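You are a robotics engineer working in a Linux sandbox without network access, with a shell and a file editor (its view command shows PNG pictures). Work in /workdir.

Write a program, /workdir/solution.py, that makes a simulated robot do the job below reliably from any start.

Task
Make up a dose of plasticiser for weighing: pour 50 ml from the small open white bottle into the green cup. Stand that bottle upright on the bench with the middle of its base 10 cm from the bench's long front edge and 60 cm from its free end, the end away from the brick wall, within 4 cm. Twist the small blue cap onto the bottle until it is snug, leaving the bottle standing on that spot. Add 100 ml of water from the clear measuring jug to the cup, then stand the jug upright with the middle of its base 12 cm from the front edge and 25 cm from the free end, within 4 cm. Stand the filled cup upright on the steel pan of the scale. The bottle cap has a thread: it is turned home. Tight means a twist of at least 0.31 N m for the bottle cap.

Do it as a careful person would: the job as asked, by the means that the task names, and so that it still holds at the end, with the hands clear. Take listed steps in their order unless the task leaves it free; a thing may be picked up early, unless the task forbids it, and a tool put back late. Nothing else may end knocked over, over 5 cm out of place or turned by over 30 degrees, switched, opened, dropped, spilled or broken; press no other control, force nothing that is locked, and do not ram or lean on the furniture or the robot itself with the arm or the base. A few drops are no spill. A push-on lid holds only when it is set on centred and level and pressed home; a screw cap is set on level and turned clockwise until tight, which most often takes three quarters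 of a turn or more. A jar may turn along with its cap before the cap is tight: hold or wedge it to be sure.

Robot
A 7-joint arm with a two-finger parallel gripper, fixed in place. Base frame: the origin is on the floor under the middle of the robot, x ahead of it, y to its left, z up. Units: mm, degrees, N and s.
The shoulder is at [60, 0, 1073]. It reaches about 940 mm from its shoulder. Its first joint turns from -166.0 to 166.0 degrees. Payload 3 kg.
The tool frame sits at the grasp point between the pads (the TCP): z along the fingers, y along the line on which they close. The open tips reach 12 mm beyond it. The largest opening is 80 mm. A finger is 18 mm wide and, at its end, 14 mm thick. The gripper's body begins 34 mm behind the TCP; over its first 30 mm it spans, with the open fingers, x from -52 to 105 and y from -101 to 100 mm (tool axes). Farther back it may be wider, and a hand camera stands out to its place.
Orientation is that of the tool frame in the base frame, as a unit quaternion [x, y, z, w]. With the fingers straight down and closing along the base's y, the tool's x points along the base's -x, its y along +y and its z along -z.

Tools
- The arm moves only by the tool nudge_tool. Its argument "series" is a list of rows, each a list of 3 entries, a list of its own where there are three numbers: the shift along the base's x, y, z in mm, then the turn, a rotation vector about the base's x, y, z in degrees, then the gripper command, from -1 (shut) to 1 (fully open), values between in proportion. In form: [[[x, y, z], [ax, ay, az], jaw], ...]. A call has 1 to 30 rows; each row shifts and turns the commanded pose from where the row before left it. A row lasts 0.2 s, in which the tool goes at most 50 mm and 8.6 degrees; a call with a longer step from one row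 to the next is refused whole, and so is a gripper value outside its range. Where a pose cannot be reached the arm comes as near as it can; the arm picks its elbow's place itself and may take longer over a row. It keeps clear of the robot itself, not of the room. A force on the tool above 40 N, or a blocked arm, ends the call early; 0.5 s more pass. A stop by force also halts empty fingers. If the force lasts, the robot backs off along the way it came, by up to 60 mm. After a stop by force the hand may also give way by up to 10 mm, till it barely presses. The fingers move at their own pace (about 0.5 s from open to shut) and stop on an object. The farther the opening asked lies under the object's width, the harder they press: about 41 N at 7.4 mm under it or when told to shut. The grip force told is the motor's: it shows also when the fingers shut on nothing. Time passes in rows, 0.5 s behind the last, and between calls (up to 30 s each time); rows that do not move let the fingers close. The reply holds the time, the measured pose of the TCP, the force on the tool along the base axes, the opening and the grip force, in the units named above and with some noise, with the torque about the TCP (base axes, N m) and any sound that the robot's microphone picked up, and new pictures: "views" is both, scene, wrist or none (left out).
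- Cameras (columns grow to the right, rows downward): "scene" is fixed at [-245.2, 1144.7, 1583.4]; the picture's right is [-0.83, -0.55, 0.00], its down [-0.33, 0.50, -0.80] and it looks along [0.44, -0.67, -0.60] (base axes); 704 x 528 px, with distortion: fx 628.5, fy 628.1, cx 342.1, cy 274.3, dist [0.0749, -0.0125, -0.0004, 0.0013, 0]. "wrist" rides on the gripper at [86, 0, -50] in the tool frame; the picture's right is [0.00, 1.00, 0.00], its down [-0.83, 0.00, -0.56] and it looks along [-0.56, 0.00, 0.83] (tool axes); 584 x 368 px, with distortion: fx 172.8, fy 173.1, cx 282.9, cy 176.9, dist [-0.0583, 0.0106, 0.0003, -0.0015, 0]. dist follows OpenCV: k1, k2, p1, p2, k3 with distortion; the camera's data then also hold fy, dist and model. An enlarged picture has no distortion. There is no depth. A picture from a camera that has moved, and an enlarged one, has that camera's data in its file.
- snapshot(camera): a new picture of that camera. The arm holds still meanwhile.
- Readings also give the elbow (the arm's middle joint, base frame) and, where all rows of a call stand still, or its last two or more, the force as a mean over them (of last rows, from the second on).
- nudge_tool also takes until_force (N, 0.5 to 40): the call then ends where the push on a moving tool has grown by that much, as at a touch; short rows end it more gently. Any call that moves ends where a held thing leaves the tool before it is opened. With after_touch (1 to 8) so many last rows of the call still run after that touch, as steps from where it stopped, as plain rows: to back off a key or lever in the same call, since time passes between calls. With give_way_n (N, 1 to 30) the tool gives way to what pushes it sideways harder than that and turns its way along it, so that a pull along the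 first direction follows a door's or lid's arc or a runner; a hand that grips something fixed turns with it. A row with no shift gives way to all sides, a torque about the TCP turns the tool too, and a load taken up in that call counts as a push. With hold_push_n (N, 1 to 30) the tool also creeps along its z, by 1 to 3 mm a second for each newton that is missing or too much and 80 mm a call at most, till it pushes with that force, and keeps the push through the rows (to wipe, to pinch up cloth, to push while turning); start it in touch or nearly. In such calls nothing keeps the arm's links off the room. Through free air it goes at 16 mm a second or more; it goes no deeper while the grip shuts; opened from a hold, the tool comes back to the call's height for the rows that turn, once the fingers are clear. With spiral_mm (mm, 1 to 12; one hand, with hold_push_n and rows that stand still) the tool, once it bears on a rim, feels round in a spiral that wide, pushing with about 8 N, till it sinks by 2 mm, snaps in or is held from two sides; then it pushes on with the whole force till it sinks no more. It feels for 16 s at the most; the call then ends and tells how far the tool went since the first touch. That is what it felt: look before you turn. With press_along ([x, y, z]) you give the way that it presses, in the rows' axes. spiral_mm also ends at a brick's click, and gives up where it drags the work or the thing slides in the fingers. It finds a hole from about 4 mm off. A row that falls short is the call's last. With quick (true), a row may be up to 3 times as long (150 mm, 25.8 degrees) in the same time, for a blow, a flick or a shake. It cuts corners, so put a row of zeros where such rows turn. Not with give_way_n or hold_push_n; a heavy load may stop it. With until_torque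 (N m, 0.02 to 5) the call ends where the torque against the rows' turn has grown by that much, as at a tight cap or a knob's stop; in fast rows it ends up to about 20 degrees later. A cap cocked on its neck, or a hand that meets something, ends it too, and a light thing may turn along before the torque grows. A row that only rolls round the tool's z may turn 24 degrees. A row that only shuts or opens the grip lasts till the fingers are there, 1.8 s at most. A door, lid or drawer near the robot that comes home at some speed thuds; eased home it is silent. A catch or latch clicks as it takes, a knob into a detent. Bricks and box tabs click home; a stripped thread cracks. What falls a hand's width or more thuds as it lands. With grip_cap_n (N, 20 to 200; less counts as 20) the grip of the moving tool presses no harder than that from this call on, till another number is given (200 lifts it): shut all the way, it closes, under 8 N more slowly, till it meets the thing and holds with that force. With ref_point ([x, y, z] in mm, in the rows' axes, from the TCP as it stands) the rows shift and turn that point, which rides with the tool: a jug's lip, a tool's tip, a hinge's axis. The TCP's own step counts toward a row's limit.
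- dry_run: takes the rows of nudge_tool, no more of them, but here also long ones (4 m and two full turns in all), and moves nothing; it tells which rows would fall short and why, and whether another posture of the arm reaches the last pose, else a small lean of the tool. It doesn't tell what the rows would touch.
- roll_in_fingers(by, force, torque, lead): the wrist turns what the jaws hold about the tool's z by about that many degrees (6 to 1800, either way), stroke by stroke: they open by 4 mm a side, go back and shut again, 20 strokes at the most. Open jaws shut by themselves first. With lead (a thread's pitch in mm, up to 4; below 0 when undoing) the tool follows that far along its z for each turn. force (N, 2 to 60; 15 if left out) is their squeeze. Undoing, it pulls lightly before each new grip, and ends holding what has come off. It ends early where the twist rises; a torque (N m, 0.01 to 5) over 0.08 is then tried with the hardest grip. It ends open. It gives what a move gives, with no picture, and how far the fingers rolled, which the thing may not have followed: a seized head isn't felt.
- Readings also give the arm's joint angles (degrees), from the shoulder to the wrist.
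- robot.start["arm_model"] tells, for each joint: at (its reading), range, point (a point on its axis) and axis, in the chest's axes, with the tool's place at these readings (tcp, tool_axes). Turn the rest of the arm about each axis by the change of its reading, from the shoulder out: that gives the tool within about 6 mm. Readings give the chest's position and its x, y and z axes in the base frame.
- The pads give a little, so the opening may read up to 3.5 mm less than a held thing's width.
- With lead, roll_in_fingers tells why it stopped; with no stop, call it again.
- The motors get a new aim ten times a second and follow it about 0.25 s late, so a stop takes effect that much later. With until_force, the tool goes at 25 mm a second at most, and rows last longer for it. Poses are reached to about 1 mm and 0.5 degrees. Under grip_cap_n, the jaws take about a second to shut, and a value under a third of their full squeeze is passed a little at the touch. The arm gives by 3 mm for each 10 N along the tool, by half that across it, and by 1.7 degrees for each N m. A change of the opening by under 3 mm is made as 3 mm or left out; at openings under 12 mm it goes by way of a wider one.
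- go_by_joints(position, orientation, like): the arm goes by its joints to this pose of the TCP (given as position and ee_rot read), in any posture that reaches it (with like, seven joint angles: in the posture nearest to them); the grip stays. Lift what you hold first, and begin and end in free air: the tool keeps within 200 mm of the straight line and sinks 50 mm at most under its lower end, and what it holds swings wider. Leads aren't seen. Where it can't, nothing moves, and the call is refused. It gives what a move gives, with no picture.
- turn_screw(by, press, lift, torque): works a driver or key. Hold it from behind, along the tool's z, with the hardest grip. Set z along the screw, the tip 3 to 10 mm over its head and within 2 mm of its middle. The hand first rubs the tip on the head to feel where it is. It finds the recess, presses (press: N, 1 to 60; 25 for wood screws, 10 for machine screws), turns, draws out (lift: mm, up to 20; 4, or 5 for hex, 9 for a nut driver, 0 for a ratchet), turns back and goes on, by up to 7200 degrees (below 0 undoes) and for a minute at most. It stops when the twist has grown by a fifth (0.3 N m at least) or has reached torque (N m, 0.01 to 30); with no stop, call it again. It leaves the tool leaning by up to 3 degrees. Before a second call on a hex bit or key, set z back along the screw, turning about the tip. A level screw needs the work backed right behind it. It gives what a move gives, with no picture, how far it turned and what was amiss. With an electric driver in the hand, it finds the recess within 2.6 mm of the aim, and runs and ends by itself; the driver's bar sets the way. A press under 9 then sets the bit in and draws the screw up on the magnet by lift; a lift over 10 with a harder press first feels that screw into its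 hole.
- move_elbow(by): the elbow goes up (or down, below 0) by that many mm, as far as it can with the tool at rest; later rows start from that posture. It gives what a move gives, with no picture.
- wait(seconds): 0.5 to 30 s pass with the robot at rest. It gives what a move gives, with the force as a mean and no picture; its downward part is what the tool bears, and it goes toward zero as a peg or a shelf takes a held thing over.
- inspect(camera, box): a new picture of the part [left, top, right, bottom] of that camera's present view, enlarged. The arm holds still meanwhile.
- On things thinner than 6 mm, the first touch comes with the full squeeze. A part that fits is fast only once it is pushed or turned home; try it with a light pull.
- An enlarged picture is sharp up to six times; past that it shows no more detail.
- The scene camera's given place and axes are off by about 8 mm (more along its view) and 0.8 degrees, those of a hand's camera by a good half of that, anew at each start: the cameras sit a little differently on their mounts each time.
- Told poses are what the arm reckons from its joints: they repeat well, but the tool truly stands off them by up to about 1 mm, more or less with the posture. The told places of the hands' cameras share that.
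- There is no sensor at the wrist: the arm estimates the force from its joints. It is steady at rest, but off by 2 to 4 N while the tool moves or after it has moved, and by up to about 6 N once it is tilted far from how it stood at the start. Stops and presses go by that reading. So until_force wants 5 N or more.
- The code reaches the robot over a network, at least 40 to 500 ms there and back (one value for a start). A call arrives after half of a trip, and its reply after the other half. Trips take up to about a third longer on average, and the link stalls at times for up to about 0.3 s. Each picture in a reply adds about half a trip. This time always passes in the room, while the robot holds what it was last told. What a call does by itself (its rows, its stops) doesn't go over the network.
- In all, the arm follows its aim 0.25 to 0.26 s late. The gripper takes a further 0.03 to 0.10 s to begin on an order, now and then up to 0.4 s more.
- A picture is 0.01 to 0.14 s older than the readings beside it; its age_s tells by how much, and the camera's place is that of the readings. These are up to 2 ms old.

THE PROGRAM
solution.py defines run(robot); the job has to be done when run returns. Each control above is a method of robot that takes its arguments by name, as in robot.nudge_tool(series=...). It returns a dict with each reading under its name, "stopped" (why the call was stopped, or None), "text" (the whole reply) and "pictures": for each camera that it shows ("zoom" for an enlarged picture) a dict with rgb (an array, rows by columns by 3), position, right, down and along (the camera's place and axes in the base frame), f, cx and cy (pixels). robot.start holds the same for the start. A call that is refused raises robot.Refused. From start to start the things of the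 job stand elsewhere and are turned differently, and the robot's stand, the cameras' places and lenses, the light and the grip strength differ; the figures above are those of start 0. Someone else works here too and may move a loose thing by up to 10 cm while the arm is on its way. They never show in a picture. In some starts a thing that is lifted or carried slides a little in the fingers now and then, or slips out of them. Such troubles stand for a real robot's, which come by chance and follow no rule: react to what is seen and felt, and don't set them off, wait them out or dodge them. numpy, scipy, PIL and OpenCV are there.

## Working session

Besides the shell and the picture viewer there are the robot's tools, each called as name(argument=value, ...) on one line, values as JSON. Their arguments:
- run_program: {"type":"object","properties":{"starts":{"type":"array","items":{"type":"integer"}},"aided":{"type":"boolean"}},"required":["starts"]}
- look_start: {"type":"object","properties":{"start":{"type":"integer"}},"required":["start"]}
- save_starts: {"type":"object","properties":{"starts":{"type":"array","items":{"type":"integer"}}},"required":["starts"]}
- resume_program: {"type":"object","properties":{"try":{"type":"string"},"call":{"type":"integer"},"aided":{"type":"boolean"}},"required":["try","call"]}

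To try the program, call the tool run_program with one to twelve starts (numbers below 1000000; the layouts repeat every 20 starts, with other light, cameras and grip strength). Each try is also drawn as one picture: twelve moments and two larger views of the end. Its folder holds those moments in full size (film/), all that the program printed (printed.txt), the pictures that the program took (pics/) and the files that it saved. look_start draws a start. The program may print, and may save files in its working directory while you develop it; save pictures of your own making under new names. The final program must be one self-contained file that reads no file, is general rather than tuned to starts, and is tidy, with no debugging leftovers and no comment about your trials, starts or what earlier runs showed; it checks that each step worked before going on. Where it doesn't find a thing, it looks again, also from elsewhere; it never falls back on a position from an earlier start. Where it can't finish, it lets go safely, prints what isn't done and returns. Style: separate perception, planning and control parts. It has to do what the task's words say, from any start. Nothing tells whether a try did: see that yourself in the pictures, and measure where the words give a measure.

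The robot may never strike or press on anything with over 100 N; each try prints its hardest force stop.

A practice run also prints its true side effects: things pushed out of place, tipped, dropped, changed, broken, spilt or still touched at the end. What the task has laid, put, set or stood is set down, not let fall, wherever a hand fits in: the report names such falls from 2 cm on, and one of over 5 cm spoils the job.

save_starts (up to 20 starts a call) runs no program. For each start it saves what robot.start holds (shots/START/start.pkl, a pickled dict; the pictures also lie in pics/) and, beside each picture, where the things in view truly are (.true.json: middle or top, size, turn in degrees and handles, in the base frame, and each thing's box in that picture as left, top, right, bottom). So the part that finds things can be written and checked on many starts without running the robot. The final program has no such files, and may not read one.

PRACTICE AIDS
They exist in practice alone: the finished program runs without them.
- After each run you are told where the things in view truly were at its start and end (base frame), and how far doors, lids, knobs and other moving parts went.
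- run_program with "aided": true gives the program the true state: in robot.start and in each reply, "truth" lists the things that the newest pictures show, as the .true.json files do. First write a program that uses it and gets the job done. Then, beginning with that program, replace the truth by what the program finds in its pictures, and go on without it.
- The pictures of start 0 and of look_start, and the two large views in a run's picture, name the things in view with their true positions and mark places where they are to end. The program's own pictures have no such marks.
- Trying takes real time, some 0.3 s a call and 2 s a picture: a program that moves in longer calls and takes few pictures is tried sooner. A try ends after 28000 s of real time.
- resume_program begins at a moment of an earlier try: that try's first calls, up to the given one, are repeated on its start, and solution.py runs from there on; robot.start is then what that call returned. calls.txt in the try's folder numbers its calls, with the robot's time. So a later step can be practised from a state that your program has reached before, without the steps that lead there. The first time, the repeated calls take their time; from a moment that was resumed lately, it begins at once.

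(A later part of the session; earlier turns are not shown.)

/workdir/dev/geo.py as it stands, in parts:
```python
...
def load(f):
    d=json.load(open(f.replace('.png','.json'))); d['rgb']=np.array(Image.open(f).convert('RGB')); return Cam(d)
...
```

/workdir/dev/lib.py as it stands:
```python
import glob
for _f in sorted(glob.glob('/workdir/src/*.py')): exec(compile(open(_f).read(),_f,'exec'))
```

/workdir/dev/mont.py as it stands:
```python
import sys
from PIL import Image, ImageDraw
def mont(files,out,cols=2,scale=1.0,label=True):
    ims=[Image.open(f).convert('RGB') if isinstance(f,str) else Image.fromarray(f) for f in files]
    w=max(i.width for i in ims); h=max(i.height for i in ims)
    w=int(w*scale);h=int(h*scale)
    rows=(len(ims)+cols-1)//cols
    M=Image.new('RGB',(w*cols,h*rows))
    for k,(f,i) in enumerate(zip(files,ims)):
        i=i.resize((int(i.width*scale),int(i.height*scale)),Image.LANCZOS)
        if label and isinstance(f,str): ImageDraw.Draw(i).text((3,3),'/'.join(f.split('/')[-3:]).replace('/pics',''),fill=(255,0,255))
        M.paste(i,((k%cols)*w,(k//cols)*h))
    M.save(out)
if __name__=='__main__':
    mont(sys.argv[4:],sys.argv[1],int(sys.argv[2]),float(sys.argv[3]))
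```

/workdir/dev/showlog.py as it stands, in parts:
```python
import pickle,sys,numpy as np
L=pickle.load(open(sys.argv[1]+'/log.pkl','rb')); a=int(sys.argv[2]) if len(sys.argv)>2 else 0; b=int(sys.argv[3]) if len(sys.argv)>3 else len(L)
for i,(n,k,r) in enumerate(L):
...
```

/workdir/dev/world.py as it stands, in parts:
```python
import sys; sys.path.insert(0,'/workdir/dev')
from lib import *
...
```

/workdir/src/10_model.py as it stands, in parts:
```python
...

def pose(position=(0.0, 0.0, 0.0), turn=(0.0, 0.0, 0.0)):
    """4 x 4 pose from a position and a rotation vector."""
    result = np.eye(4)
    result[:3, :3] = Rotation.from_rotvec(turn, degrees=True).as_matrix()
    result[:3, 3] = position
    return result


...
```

View /tmp/m.png

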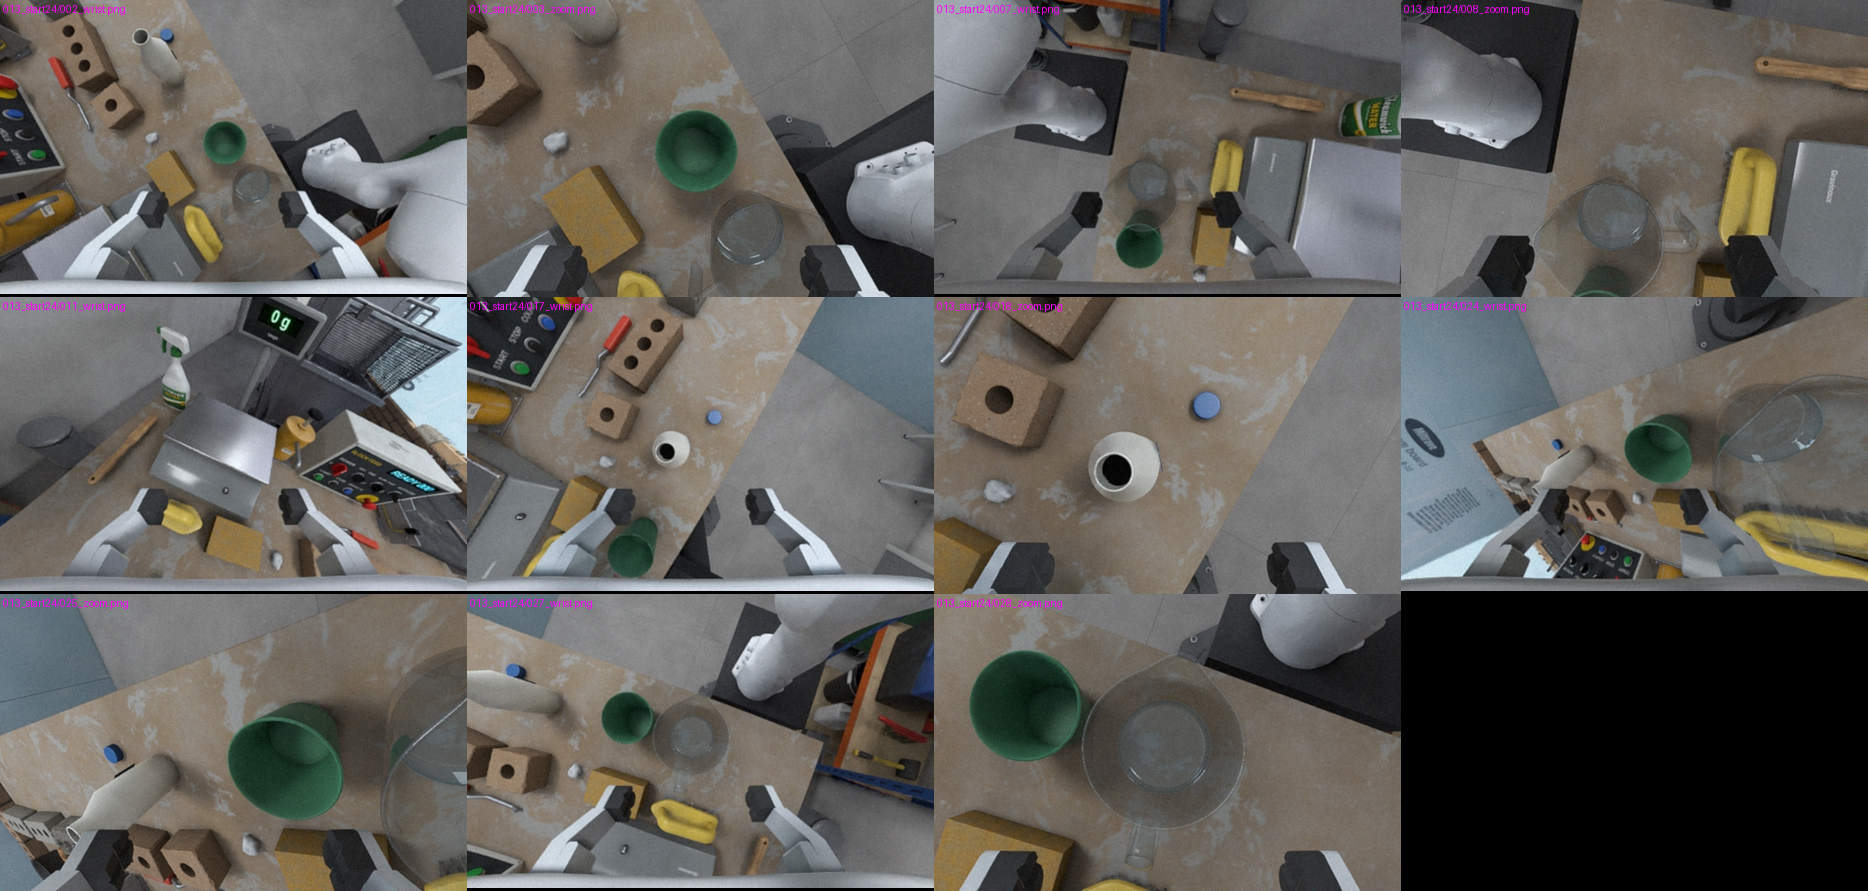

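run_program(starts=[21,22,23,26,27,29,31,32,38,39], aided=true)

```text
start 21: the program ran to its end; ended at 23 s after 21 calls; force stops 0; side effects: none; picture: runs/014_start21/film.png
truly, at the start (base frame, mm): plasticiser bottle middle [594.0, 405.0, 932.0], turned 170.0 degrees; mixing cup middle [307.0, 422.0, 893.0], turned -81.0 degrees; front of the bench top [750.0, 390.0, 850.0], turned 0.0 degrees; measuring jug middle [89.0, 440.0, 922.0], turned -15.0 degrees; bench scale pan top [190.0, 842.0, 955.0], turned 0.0 degrees; scrubbing brush middle [147.0, 582.0, 892.0], turned 2.0 degrees; masonry sponge middle [320.0, 582.0, 873.0]; bench scale tare button middle [250.0, 678.0, 914.0], slid to -0.0 (shut 0.0, open 2.0); mortar dropping middle [450.0, 582.0, 861.0], turned 100.0 degrees; bench scale middle [190.0, 822.0, 1060.0], turned 0.0 degrees
truly, at the end (base frame, mm): plasticiser bottle middle [594.0, 405.0, 932.0], turned 170.0 degrees; mixing cup middle [307.0, 422.0, 893.0], turned -81.0 degrees; front of the bench top [750.0, 390.0, 850.0], turned 0.0 degrees; measuring jug middle [89.0, 440.0, 922.0], turned -15.0 degrees; bench scale pan top [190.0, 842.0, 955.0], turned 0.0 degrees; scrubbing brush middle [147.0, 582.0, 892.0], turned 2.0 degrees; bench scale tare button middle [250.0, 678.0, 914.0], slid to -0.0 (shut 0.0, open 2.0); wire brush middle [-65.0, 697.0, 870.0], turned 93.0 degrees; masonry sponge middle [320.0, 582.0, 873.0]
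truly, parts that move: bench scale tare button slides from 0 (shut) to 2 (open) mm: -0 at the start, -0 to -0 on the way, -0 at the end; power isolator turns from -90 (shut) to 0 (open) degrees: 0 at the start, 0 to 0 on the way, 0 at the end; belt direction switch turns from -40 (shut) to 40 (open) degrees: 40 at the start, 40 to 40 on the way, 40 at the end; start button slides from 0 (shut) to 5 (open) mm: -0 at the start, -0 to -0 on the way, -0 at the end; stop button slides from 0 (shut) to 5 (open) mm: -0 at the start, -0 to -0 on the way, -0 at the end
22.5 [   0.  120. -153.  -60.   73.  160.]

start 22: the program ran to its end; ended at 25 s after 23 calls; force stops 0; side effects: none; picture: runs/014_start22/film.png
truly, at the start (base frame, mm): plasticiser bottle middle [563.0, 386.0, 932.0], turned 70.0 degrees; mixing cup middle [275.0, 475.0, 893.0], turned 173.0 degrees; front of the bench top [700.0, 390.0, 850.0], turned 0.0 degrees; measuring jug middle [83.0, 441.0, 922.0], turned -43.0 degrees; bench scale pan top [140.0, 854.0, 955.0], turned 0.0 degrees
truly, at the end (base frame, mm): plasticiser bottle middle [563.0, 386.0, 932.0], turned 70.0 degrees; mixing cup middle [275.0, 475.0, 893.0], turned 173.0 degrees; front of the bench top [700.0, 390.0, 850.0], turned 0.0 degrees; measuring jug middle [83.0, 441.0, 922.0], turned -43.0 degrees; bench scale pan top [140.0, 854.0, 955.0], turned 0.0 degrees; scrubbing brush middle [97.0, 594.0, 892.0], turned 2.0 degrees; masonry sponge middle [270.0, 594.0, 873.0]; bench scale tare button middle [200.0, 690.0, 914.0], slid to -0.0 (shut 0.0, open 2.0); mortar dropping middle [400.0, 594.0, 861.0], turned 100.0 degrees
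truly, parts that move: bench scale tare button slides from 0 (shut) to 2 (open) mm: -0 at the start, -0 to -0 on the way, -0 at the end
24.6 [ -40.  100. -168. -120.   46.  -20.]

start 23: the program ran to its end; ended at 27 s after 23 calls; force stops 0; side effects: none; picture: runs/014_start23/film.png
truly, at the start (base frame, mm): plasticiser bottle middle [600.0, 450.0, 932.0], turned 0.0 degrees; mixing cup middle [330.0, 450.0, 893.0], turned 0.0 degrees; front of the bench top [750.0, 440.0, 850.0], turned 0.0 degrees; measuring jug middle [185.0, 450.0, 922.0], turned 0.0 degrees; bench scale pan top [190.0, 890.0, 955.0], turned 0.0 degrees; scrubbing brush middle [147.0, 630.0, 892.0], turned 2.0 degrees; masonry sponge middle [320.0, 630.0, 873.0]; bench scale tare button middle [250.0, 726.0, 914.0], slid to -0.0 (shut 0.0, open 2.0)
truly, at the end (base frame, mm): plasticiser bottle middle [600.0, 450.0, 932.0], turned 0.0 degrees; mixing cup middle [330.0, 450.0, 893.0], turned 0.0 degrees; front of the bench top [750.0, 440.0, 850.0], turned 0.0 degrees; measuring jug middle [185.0, 450.0, 922.0], turned 0.0 degrees; bench scale pan top [190.0, 890.0, 955.0], turned 0.0 degrees; scrubbing brush middle [147.0, 630.0, 892.0], turned 2.0 degrees; masonry sponge middle [320.0, 630.0, 873.0]; bench scale tare button middle [250.0, 726.0, 914.0], slid to -0.0 (shut 0.0, open 2.0)
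truly, parts that move: bench scale tare button slides from 0 (shut) to 2 (open) mm: -0 at the start, -0 to -0 on the way, -0 at the end; mortar pump slides from 0 (shut) to 35 (open) mm: -0 at the start, -0 to -0 on the way, -0 at the end; power isolator turns from -90 (shut) to 0 (open) degrees: 0 at the start, 0 to 0 on the way, 0 at the end; belt direction switch turns from -40 (shut) to 40 (open) degrees: 40 at the start, 40 to 40 on the way, 40 at the end; start button slides from 0 (shut) to 5 (open) mm: -0 at the start, -0 to -0 on the way, -0 at the end
26.6 [ -60.  120.   27. -160.   93. -140.]

start 26: the program ran to its end; ended at 23 s after 21 calls; force stops 0; side effects: none; picture: runs/014_start26/film.png
truly, at the start (base frame, mm): plasticiser bottle middle [484.0, 329.0, 932.0], turned -120.0 degrees; mixing cup middle [230.0, 340.0, 893.0], turned 0.0 degrees; front of the bench top [650.0, 340.0, 850.0], turned 0.0 degrees; measuring jug middle [85.0, 340.0, 922.0], turned 0.0 degrees; bench scale pan top [90.0, 780.0, 955.0], turned 0.0 degrees; mortar dropping middle [350.0, 520.0, 861.0], turned 100.0 degrees; bottle cap middle [600.0, 330.0, 858.0], turned 0.0 degrees; half brick middle [470.0, 555.0, 878.0], turned 8.0 degrees; masonry sponge middle [220.0, 520.0, 873.0]
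truly, at the end (base frame, mm): plasticiser bottle middle [484.0, 329.0, 932.0], turned -120.0 degrees; mixing cup middle [230.0, 340.0, 893.0], turned 0.0 degrees; front of the bench top [650.0, 340.0, 850.0], turned 0.0 degrees; measuring jug middle [85.0, 340.0, 922.0], turned 0.0 degrees; bench scale pan top [90.0, 780.0, 955.0], turned 0.0 degrees; scrubbing brush middle [47.0, 520.0, 892.0], turned 2.0 degrees; masonry sponge middle [220.0, 520.0, 873.0]; bench scale tare button middle [150.0, 616.0, 914.0], slid to -0.0 (shut 0.0, open 2.0); mortar dropping middle [350.0, 520.0, 861.0], turned 100.0 degrees
truly, parts that move: bench scale tare button slides from 0 (shut) to 2 (open) mm: -0 at the start, -0 to -0 on the way, -0 at the end; power isolator turns from -90 (shut) to 0 (open) degrees: 0 at the start, 0 to 0 on the way, 0 at the end
22.8 [   0.  100. -153. -120.   93.  -20.]

start 27: the program ran to its end; ended at 37 s after 23 calls; force stops 0; side effects: none; picture: runs/014_start27/film.png
truly, at the start (base frame, mm): plasticiser bottle middle [621.0, 458.0, 932.0], turned 6.0 degrees; mixing cup middle [330.0, 440.0, 893.0], turned 0.0 degrees; front of the bench top [750.0, 440.0, 850.0], turned 0.0 degrees; measuring jug middle [185.0, 440.0, 922.0], turned 0.0 degrees; bench scale pan top [190.0, 880.0, 955.0], turned 0.0 degrees; bottle cap middle [700.0, 430.0, 858.0], turned 0.0 degrees
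truly, at the end (base frame, mm): plasticiser bottle middle [621.0, 458.0, 932.0], turned 6.0 degrees; mixing cup middle [330.0, 440.0, 893.0], turned 0.0 degrees; front of the bench top [750.0, 440.0, 850.0], turned 0.0 degrees; measuring jug middle [185.0, 440.0, 922.0], turned 0.0 degrees; bench scale pan top [190.0, 880.0, 955.0], turned 0.0 degrees; scrubbing brush middle [147.0, 620.0, 892.0], turned 2.0 degrees; masonry sponge middle [320.0, 620.0, 873.0]; bench scale tare button middle [250.0, 716.0, 914.0], slid to -0.0 (shut 0.0, open 2.0); wire brush middle [-65.0, 735.0, 870.0], turned 93.0 degrees; mortar dropping middle [450.0, 620.0, 861.0], turned 100.0 degrees
truly, parts that move: bench scale tare button slides from 0 (shut) to 2 (open) mm: -0 at the start, -0 to -0 on the way, -0 at the end; power isolator turns from -90 (shut) to 0 (open) degrees: 0 at the start, 0 to 0 on the way, 0 at the end; mortar pump slides from 0 (shut) to 35 (open) mm: -0 at the start, -0 to -0 on the way, -0 at the end; belt direction switch turns from -40 (shut) to 40 (open) degrees: 40 at the start, 40 to 40 on the way, 40 at the end; start button slides from 0 (shut) to 5 (open) mm: -0 at the start, -0 to -0 on the way, -0 at the end; belt speed dial turns from -60 (shut) to 60 (open) degrees: 0 at the start, 0 to 0 on the way, 0 at the end
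35.3 [ -20.  120. -153.  -60.   73.  160.]

start 29: the program ran to its end; ended at 26 s after 21 calls; force stops 0; side effects: none; picture: runs/014_start29/film.png
truly, at the start (base frame, mm): plasticiser bottle middle [511.0, 373.0, 932.0], turned -51.0 degrees; mixing cup middle [230.0, 400.0, 893.0], turned 0.0 degrees; front of the bench top [650.0, 390.0, 850.0], turned 0.0 degrees; measuring jug middle [85.0, 400.0, 922.0], turned 0.0 degrees; bench scale pan top [90.0, 840.0, 955.0], turned 0.0 degrees; scrubbing brush middle [47.0, 580.0, 892.0], turned 2.0 degrees; bench scale tare button middle [150.0, 676.0, 914.0], slid to -0.0 (shut 0.0, open 2.0); masonry sponge middle [220.0, 580.0, 873.0]; mortar dropping middle [350.0, 580.0, 861.0], turned 100.0 degrees; bench scale middle [90.0, 820.0, 1060.0], turned 0.0 degrees
truly, at the end (base frame, mm): plasticiser bottle middle [511.0, 373.0, 932.0], turned -51.0 degrees; mixing cup middle [230.0, 400.0, 893.0], turned 0.0 degrees; front of the bench top [650.0, 390.0, 850.0], turned 0.0 degrees; measuring jug middle [85.0, 400.0, 922.0], turned 0.0 degrees; bench scale pan top [90.0, 840.0, 955.0], turned 0.0 degrees; scrubbing brush middle [47.0, 580.0, 892.0], turned 2.0 degrees; masonry sponge middle [220.0, 580.0, 873.0]; bench scale tare button middle [150.0, 676.0, 914.0], slid to -0.0 (shut 0.0, open 2.0); mortar dropping middle [350.0, 580.0, 861.0], turned 100.0 degrees
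truly, parts that move: bench scale tare button slides from 0 (shut) to 2 (open) mm: -0 at the start, -0 to -0 on the way, -0 at the end; power isolator turns from -90 (shut) to 0 (open) degrees: 0 at the start, 0 to 0 on the way, 0 at the end
25.6 [   0.  120. -153. -120.   73.  -20.]

start 31: the program ran to its end; ended at 29 s after 22 calls; force stops 0; side effects: none; picture: runs/014_start31/film.png
truly, at the start (base frame, mm): plasticiser bottle middle [581.0, -126.0, 932.0], turned -45.0 degrees; mixing cup middle [424.0, 70.0, 893.0], turned 48.0 degrees; front of the bench top [700.0, -219.0, 850.0], turned -45.0 degrees; measuring jug middle [266.0, 184.0, 922.0], turned 177.0 degrees; bench scale pan top [602.0, 475.0, 955.0], turned -45.0 degrees; bottle cap middle [644.0, -204.0, 858.0], turned -45.0 degrees
truly, at the end (base frame, mm): plasticiser bottle middle [581.0, -126.0, 932.0], turned -45.0 degrees; mixing cup middle [424.0, 70.0, 893.0], turned 48.0 degrees; front of the bench top [700.0, -219.0, 850.0], turned -45.0 degrees; measuring jug middle [266.0, 184.0, 922.0], turned 177.0 degrees; bench scale pan top [602.0, 475.0, 955.0], turned -45.0 degrees; scrubbing brush middle [387.0, 321.0, 892.0], turned -43.0 degrees; masonry sponge middle [510.0, 199.0, 873.0]; bench scale tare button middle [528.0, 317.0, 914.0], slid to -0.0 (shut 0.0, open 2.0); mortar dropping middle [602.0, 107.0, 861.0], turned 55.0 degrees
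truly, parts that move: bench scale tare button slides from 0 (shut) to 2 (open) mm: -0 at the start, -0 to -0 on the way, -0 at the end; power isolator turns from -90 (shut) to 0 (open) degrees: 0 at the start, 0 to 0 on the way, 0 at the end; belt direction switch turns from -40 (shut) to 40 (open) degrees: 40 at the start, 40 to 40 on the way, 40 at the end; belt speed dial turns from -60 (shut) to 60 (open) degrees: 0 at the start, 0 to 0 on the way, 0 at the end; start button slides from 0 (shut) to 5 (open) mm: -0 at the start, -0 to -0 on the way, -0 at the end; stop button slides from 0 (shut) to 5 (open) mm: -0 at the start, -0 to -0 on the way, -0 at the end
27.9 [  5. 145. 211.  85.  79. -15.]

start 32: the program ran to its end; ended at 29 s after 23 calls; force stops 0; side effects: none; picture: runs/014_start32/film.png
truly, at the start (base frame, mm): plasticiser bottle middle [592.0, 403.0, 932.0], turned 137.0 degrees; mixing cup middle [330.0, 414.0, 893.0], turned 0.0 degrees; front of the bench top [750.0, 390.0, 850.0], turned 0.0 degrees; measuring jug middle [73.0, 431.0, 922.0], turned -116.0 degrees; bench scale pan top [190.0, 854.0, 955.0], turned 0.0 degrees
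truly, at the end (base frame, mm): plasticiser bottle middle [592.0, 403.0, 932.0], turned 137.0 degrees; mixing cup middle [330.0, 414.0, 893.0], turned 0.0 degrees; front of the bench top [750.0, 390.0, 850.0], turned 0.0 degrees; measuring jug middle [73.0, 431.0, 922.0], turned -116.0 degrees; bench scale pan top [190.0, 854.0, 955.0], turned 0.0 degrees; scrubbing brush middle [147.0, 594.0, 892.0], turned 2.0 degrees; bench scale tare button middle [250.0, 690.0, 914.0], slid to -0.0 (shut 0.0, open 2.0); masonry sponge middle [320.0, 594.0, 873.0]; wire brush middle [-65.0, 709.0, 870.0], turned 93.0 degrees
truly, parts that move: bench scale tare button slides from 0 (shut) to 2 (open) mm: -0 at the start, -0 to -0 on the way, -0 at the end; power isolator turns from -90 (shut) to 0 (open) degrees: 0 at the start, 0 to 0 on the way, 0 at the end; belt direction switch turns from -40 (shut) to 40 (open) degrees: 40 at the start, 40 to 40 on the way, 40 at the end; start button slides from 0 (shut) to 5 (open) mm: -0 at the start, -0 to -0 on the way, -0 at the end; mortar pump slides from 0 (shut) to 35 (open) mm: -0 at the start, -0 to -0 on the way, -0 at the end; stop button slides from 0 (shut) to 5 (open) mm: -0 at the start, -0 to -0 on the way, -0 at the end
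28.4 [ 180.   20.  -47.  120.   73. -140.]

start 38: the program ran to its end; ended at 28 s after 21 calls; force stops 0; side effects: none; picture: runs/014_start38/film.png
truly, at the start (base frame, mm): plasticiser bottle middle [536.0, 403.0, 932.0], turned 175.0 degrees; mixing cup middle [280.0, 390.0, 893.0], turned 0.0 degrees; front of the bench top [700.0, 390.0, 850.0], turned 0.0 degrees; measuring jug middle [144.0, 353.0, 922.0], turned 87.0 degrees; bench scale pan top [140.0, 830.0, 955.0], turned 0.0 degrees; masonry sponge middle [270.0, 570.0, 873.0]; mortar dropping middle [400.0, 570.0, 861.0], turned 100.0 degrees; bench scale tare button middle [200.0, 666.0, 914.0], slid to -0.0 (shut 0.0, open 2.0); scrubbing brush middle [97.0, 570.0, 892.0], turned 2.0 degrees
truly, at the end (base frame, mm): plasticiser bottle middle [536.0, 403.0, 932.0], turned 175.0 degrees; mixing cup middle [280.0, 390.0, 893.0], turned 0.0 degrees; front of the bench top [700.0, 390.0, 850.0], turned 0.0 degrees; measuring jug middle [144.0, 353.0, 922.0], turned 87.0 degrees; bench scale pan top [140.0, 830.0, 955.0], turned 0.0 degrees; scrubbing brush middle [97.0, 570.0, 892.0], turned 2.0 degrees; masonry sponge middle [270.0, 570.0, 873.0]; bench scale tare button middle [200.0, 666.0, 914.0], slid to -0.0 (shut 0.0, open 2.0); mortar dropping middle [400.0, 570.0, 861.0], turned 100.0 degrees
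truly, parts that move: bench scale tare button slides from 0 (shut) to 2 (open) mm: -0 at the start, -0 to -0 on the way, -0 at the end; power isolator turns from -90 (shut) to 0 (open) degrees: 0 at the start, 0 to 0 on the way, 0 at the end; mortar pump slides from 0 (shut) to 35 (open) mm: -0 at the start, -0 to -0 on the way, -0 at the end; belt direction switch turns from -40 (shut) to 40 (open) degrees: 40 at the start, 40 to 40 on the way, 40 at the end
26.7 [  -0.  120. -153.  -80.   73.   -0.]

start 39: the program ran to its end; ended at 34 s after 24 calls; force stops 0; side effects: none; picture: runs/014_start39/film.png
truly, at the start (base frame, mm): plasticiser bottle middle [600.0, 324.0, 932.0], turned 0.0 degrees; mixing cup middle [327.0, 339.0, 893.0], turned -45.0 degrees; front of the bench top [750.0, 340.0, 850.0], turned 0.0 degrees; measuring jug middle [155.0, 305.0, 922.0], turned 83.0 degrees; bench scale pan top [190.0, 764.0, 955.0], turned 0.0 degrees
truly, at the end (base frame, mm): plasticiser bottle middle [600.0, 324.0, 932.0], turned 0.0 degrees; mixing cup middle [327.0, 339.0, 893.0], turned -45.0 degrees; front of the bench top [750.0, 340.0, 850.0], turned 0.0 degrees; measuring jug middle [155.0, 305.0, 922.0], turned 83.0 degrees; bench scale pan top [190.0, 764.0, 955.0], turned 0.0 degrees; scrubbing brush middle [147.0, 504.0, 892.0], turned 2.0 degrees; masonry sponge middle [320.0, 504.0, 873.0]; bench scale tare button middle [250.0, 600.0, 914.0], slid to -0.0 (shut 0.0, open 2.0)
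truly, parts that move: bench scale tare button slides from 0 (shut) to 2 (open) mm: -0 at the start, -0 to -0 on the way, -0 at the end; spray bottle trigger turns from 0 (shut) to 20 (open) degrees: -0 at the start, -0 to -0 on the way, -0 at the end; mortar pump slides from 0 (shut) to 35 (open) mm: -0 at the start, -0 to -0 on the way, -0 at the end; power isolator turns from -90 (shut) to 0 (open) degrees: 0 at the start, 0 to 0 on the way, 0 at the end; belt direction switch turns from -40 (shut) to 40 (open) degrees: 40 at the start, 40 to 40 on the way, 40 at the end; start button slides from 0 (shut) to 5 (open) mm: -0 at the start, -0 to -0 on the way, -0 at the end; stop button slides from 0 (shut) to 5 (open) mm: -0 at the start, -0 to -0 on the way, -0 at the end; belt speed dial turns from -60 (shut) to 60 (open) degrees: 0 at the start, 0 to 0 on the way, 0 at the end
32.8 [160.  20. -74. 100.  15. 160.]
```

```bash
cd /workdir; F=""; for d in runs/01[34]_*; do F="$F $(ls $d/pics/*zoom.png | tail -1)"; done; python3 dev/mont.py /tmp/m.png 4 0.8 $F;  F=""; for d in runs/01[34]_*; do F="$F $(ls $d/pics/*wrist.png | sed -n 4p)"; done; python3 dev/mont.py /tmp/m2.png 4 0.8 $F
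```

```text
(no output)
```

View /tmp/m.png

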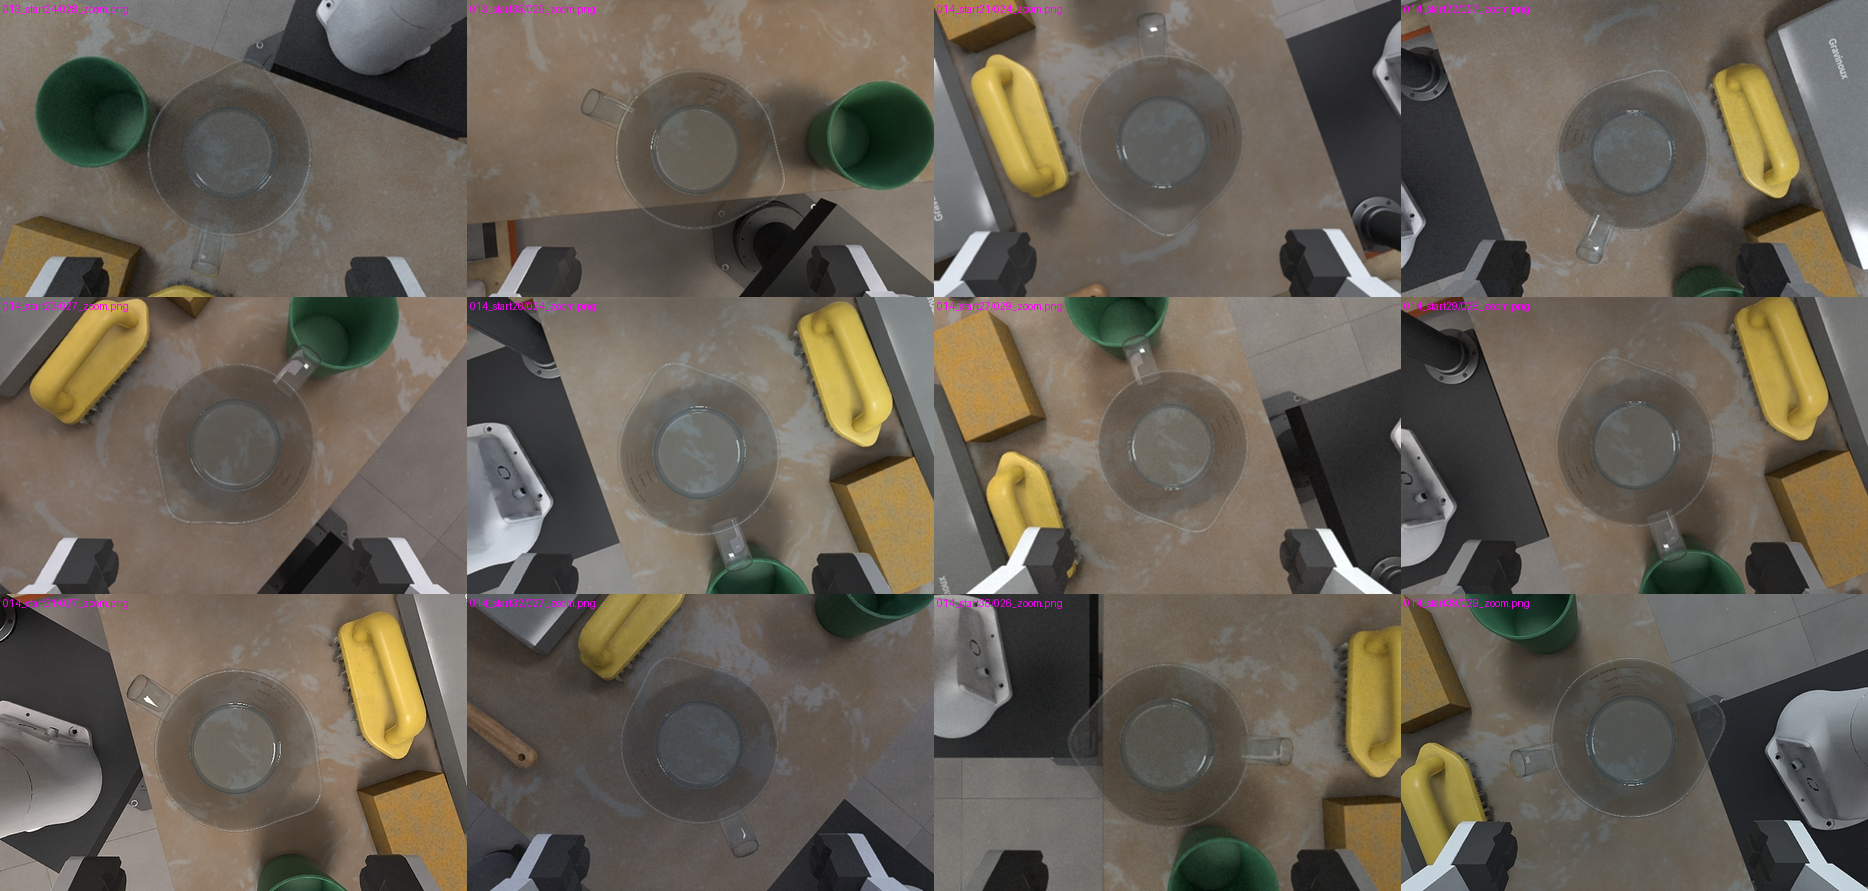

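View /tmp/m2.png

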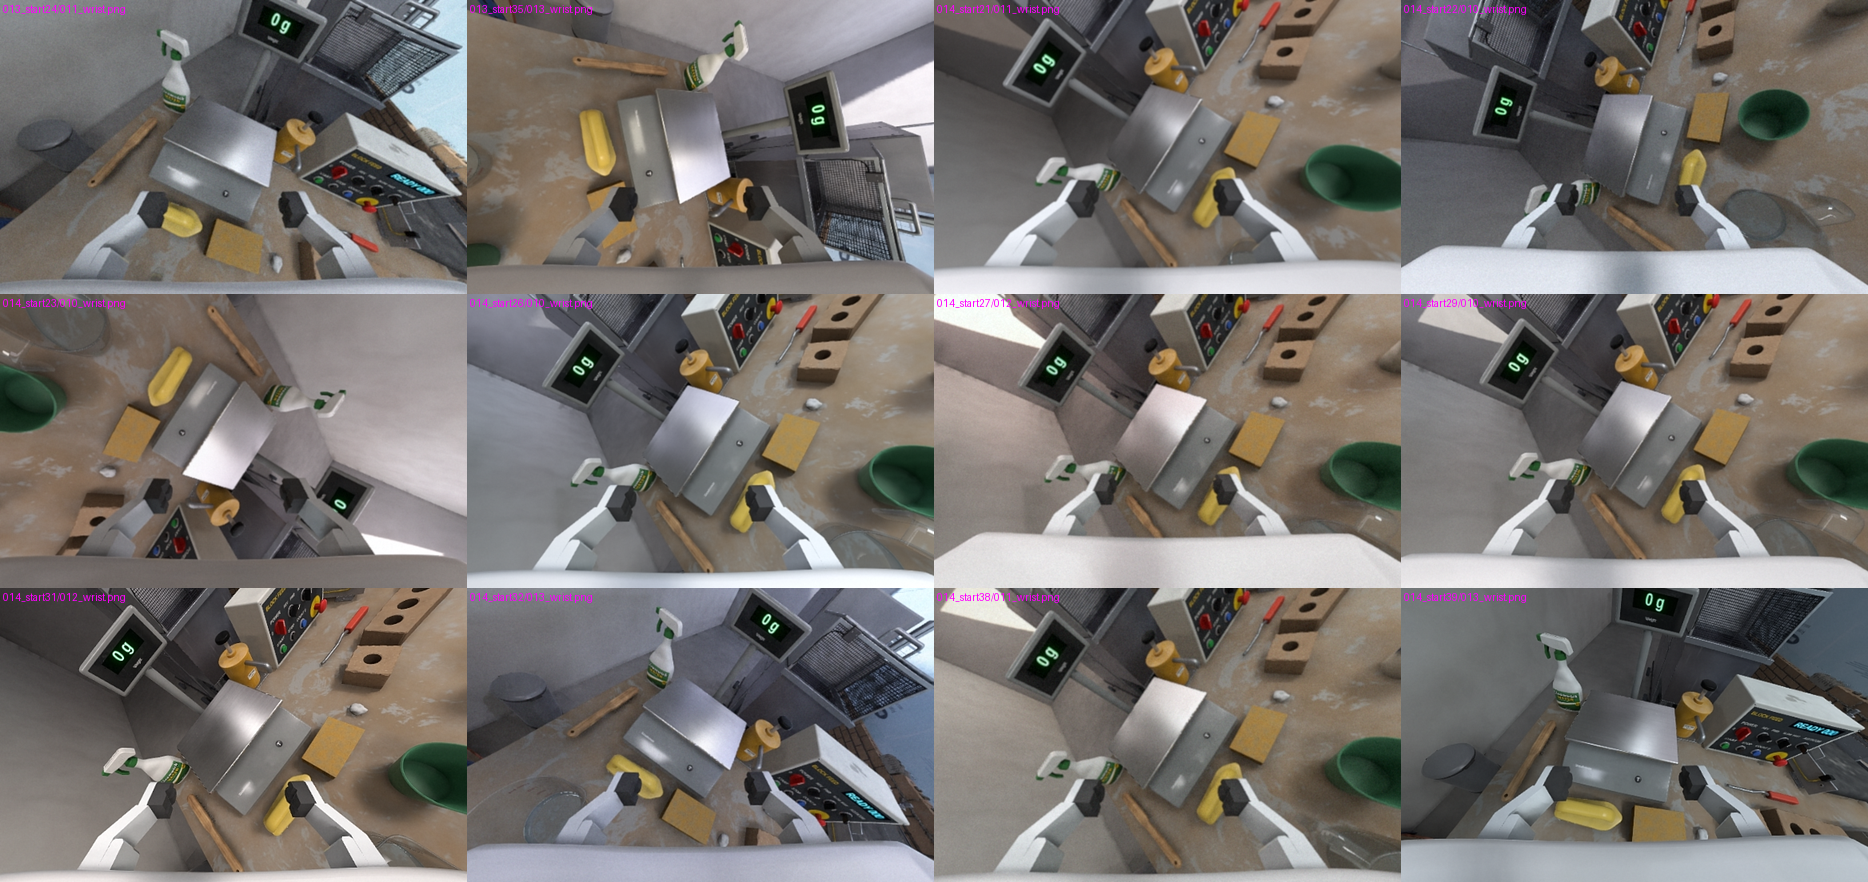

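```bash
cd /workdir; cat > dev/data.py <<'E'
import sys,glob,pickle,json; sys.path.insert(0,'/workdir/dev')
from world import *
from PIL import Image
def pic(f):
    d=json.load(open(f.replace('.png','.json'))); d['rgb']=np.array(Image.open(f).convert('RGB')); return d
def run_data(d):
    L=pickle.load(open(d+'/log.pkl','rb'))
    files=sorted(glob.glob(d+'/pics/*.png'))
    out=[]; last=None; k=0
    order=[f for f in files]
    for n,kw,r in L:
        if 'position' in r: last=r
        for c in sorted(r['cams']):
            f=order[k]; k+=1
            assert f.endswith(c+'.png'),(f,c)
            p=dict(r['cams'][c]); p['rgb']=np.array(Image.open(f).convert('RGB')); out.append((c,f,p,last,r.get('truth')))
    return out
def tool_of(r): return pose(r['position'],Rotation.from_quat(r['ee_rot']).as_rotvec(degrees=True))
def all_truth(D):
    t={}
    for x in D[::-1]:
        for y in x[4] or []: t[y['name']]=y
    return t
SURVEYS=sorted(glob.glob('/workdir/runs/01[34]_*'))
E
python3 - <<'E'
import sys; sys.path.insert(0,'/workdir/dev')
from data import *
np.set_printoptions(precision=2,suppress=True,linewidth=200)
for d in SURVEYS:
    D=run_data(d); c,f,p,r,_=D[2]; T=tool_of(r)
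    print(d[-2:],(np.array(p['position'])-T[:3,3])@T[:3,:3],np.array(p['along'])@T[:3,:3],np.array(p['right'])@T[:3,:3],p['f'],p['cx'],p['cy'],p['dist'],p['rgb'].shape)
print({k:v for k,v in D[3][2].items() if k!='rgb'}); print(D[3][2]['rgb'].shape)
E
```

```text
24 [ 85.45   0.5  -50.37] [-0.56 -0.    0.83] [0. 1. 0.] 172.8 282.9 176.9 [-0.06  0.01  0.   -0.    0.  ] (368, 584, 3)
35 [ 86.58   0.29 -49.69] [-0.56 -0.    0.83] [-0.  1.  0.] 172.8 282.9 176.9 [-0.06  0.01  0.   -0.    0.  ] (368, 584, 3)
21 [ 85.51   1.31 -50.13] [-0.56 -0.    0.83] [-0.  1.  0.] 172.8 282.9 176.9 [-0.06  0.01  0.   -0.    0.  ] (368, 584, 3)
22 [ 86.3   -0.48 -49.26] [-0.56  0.    0.83] [ 0.  1. -0.] 172.8 282.9 176.9 [-0.06  0.01  0.   -0.    0.  ] (368, 584, 3)
23 [ 85.18   0.38 -50.37] [-0.56  0.    0.83] [0. 1. 0.] 172.8 282.9 176.9 [-0.06  0.01  0.   -0.    0.  ] (368, 584, 3)
26 [ 85.56   0.21 -50.33] [-0.56  0.    0.83] [-0.  1. -0.] 172.8 282.9 176.9 [-0.06  0.01  0.   -0.    0.  ] (368, 584, 3)
27 [ 85.13  -0.04 -49.62] [-0.56  0.    0.83] [ 0.  1. -0.] 172.8 282.9 176.9 [-0.06  0.01  0.   -0.    0.  ] (368, 584, 3)
29 [ 85.33   0.65 -49.99] [-0.56 -0.    0.83] [0. 1. 0.] 172.8 282.9 176.9 [-0.06  0.01  0.   -0.    0.  ] (368, 584, 3)
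31 [ 86.89  -0.63 -49.71] [-0.56  0.    0.83] [ 0.  1. -0.] 172.8 282.9 176.9 [-0.06  0.01  0.   -0.    0.  ] (368, 584, 3)
32 [ 85.56   0.8  -49.97] [-0.56 -0.    0.83] [-0.  1.  0.] 172.8 282.9 176.9 [-0.06  0.01  0.   -0.    0.  ] (368, 584, 3)
38 [ 86.23   0.5  -49.76] [-0.56  0.    0.83] [-0.  1. -0.] 172.8 282.9 176.9 [-0.06  0.01  0.   -0.    0.  ] (368, 584, 3)
39 [ 85.83   0.86 -49.83] [-0.57 -0.    0.82] [-0.  1.  0.] 172.8 282.9 176.9 [-0.06  0.01  0.   -0.    0.  ] (368, 584, 3)
{'position': array([ 326.4,  338.4, 1269.6]), 'right': array([-0.34, -0.94,  0.  ]), 'down': array([-0.94,  0.34,  0.  ]), 'along': array([-0.,  0., -1.]), 'f': 327.7, 'cx': 290.2, 'cy': 186.0, 'age_s': 0.033}
(372, 584, 3)
```

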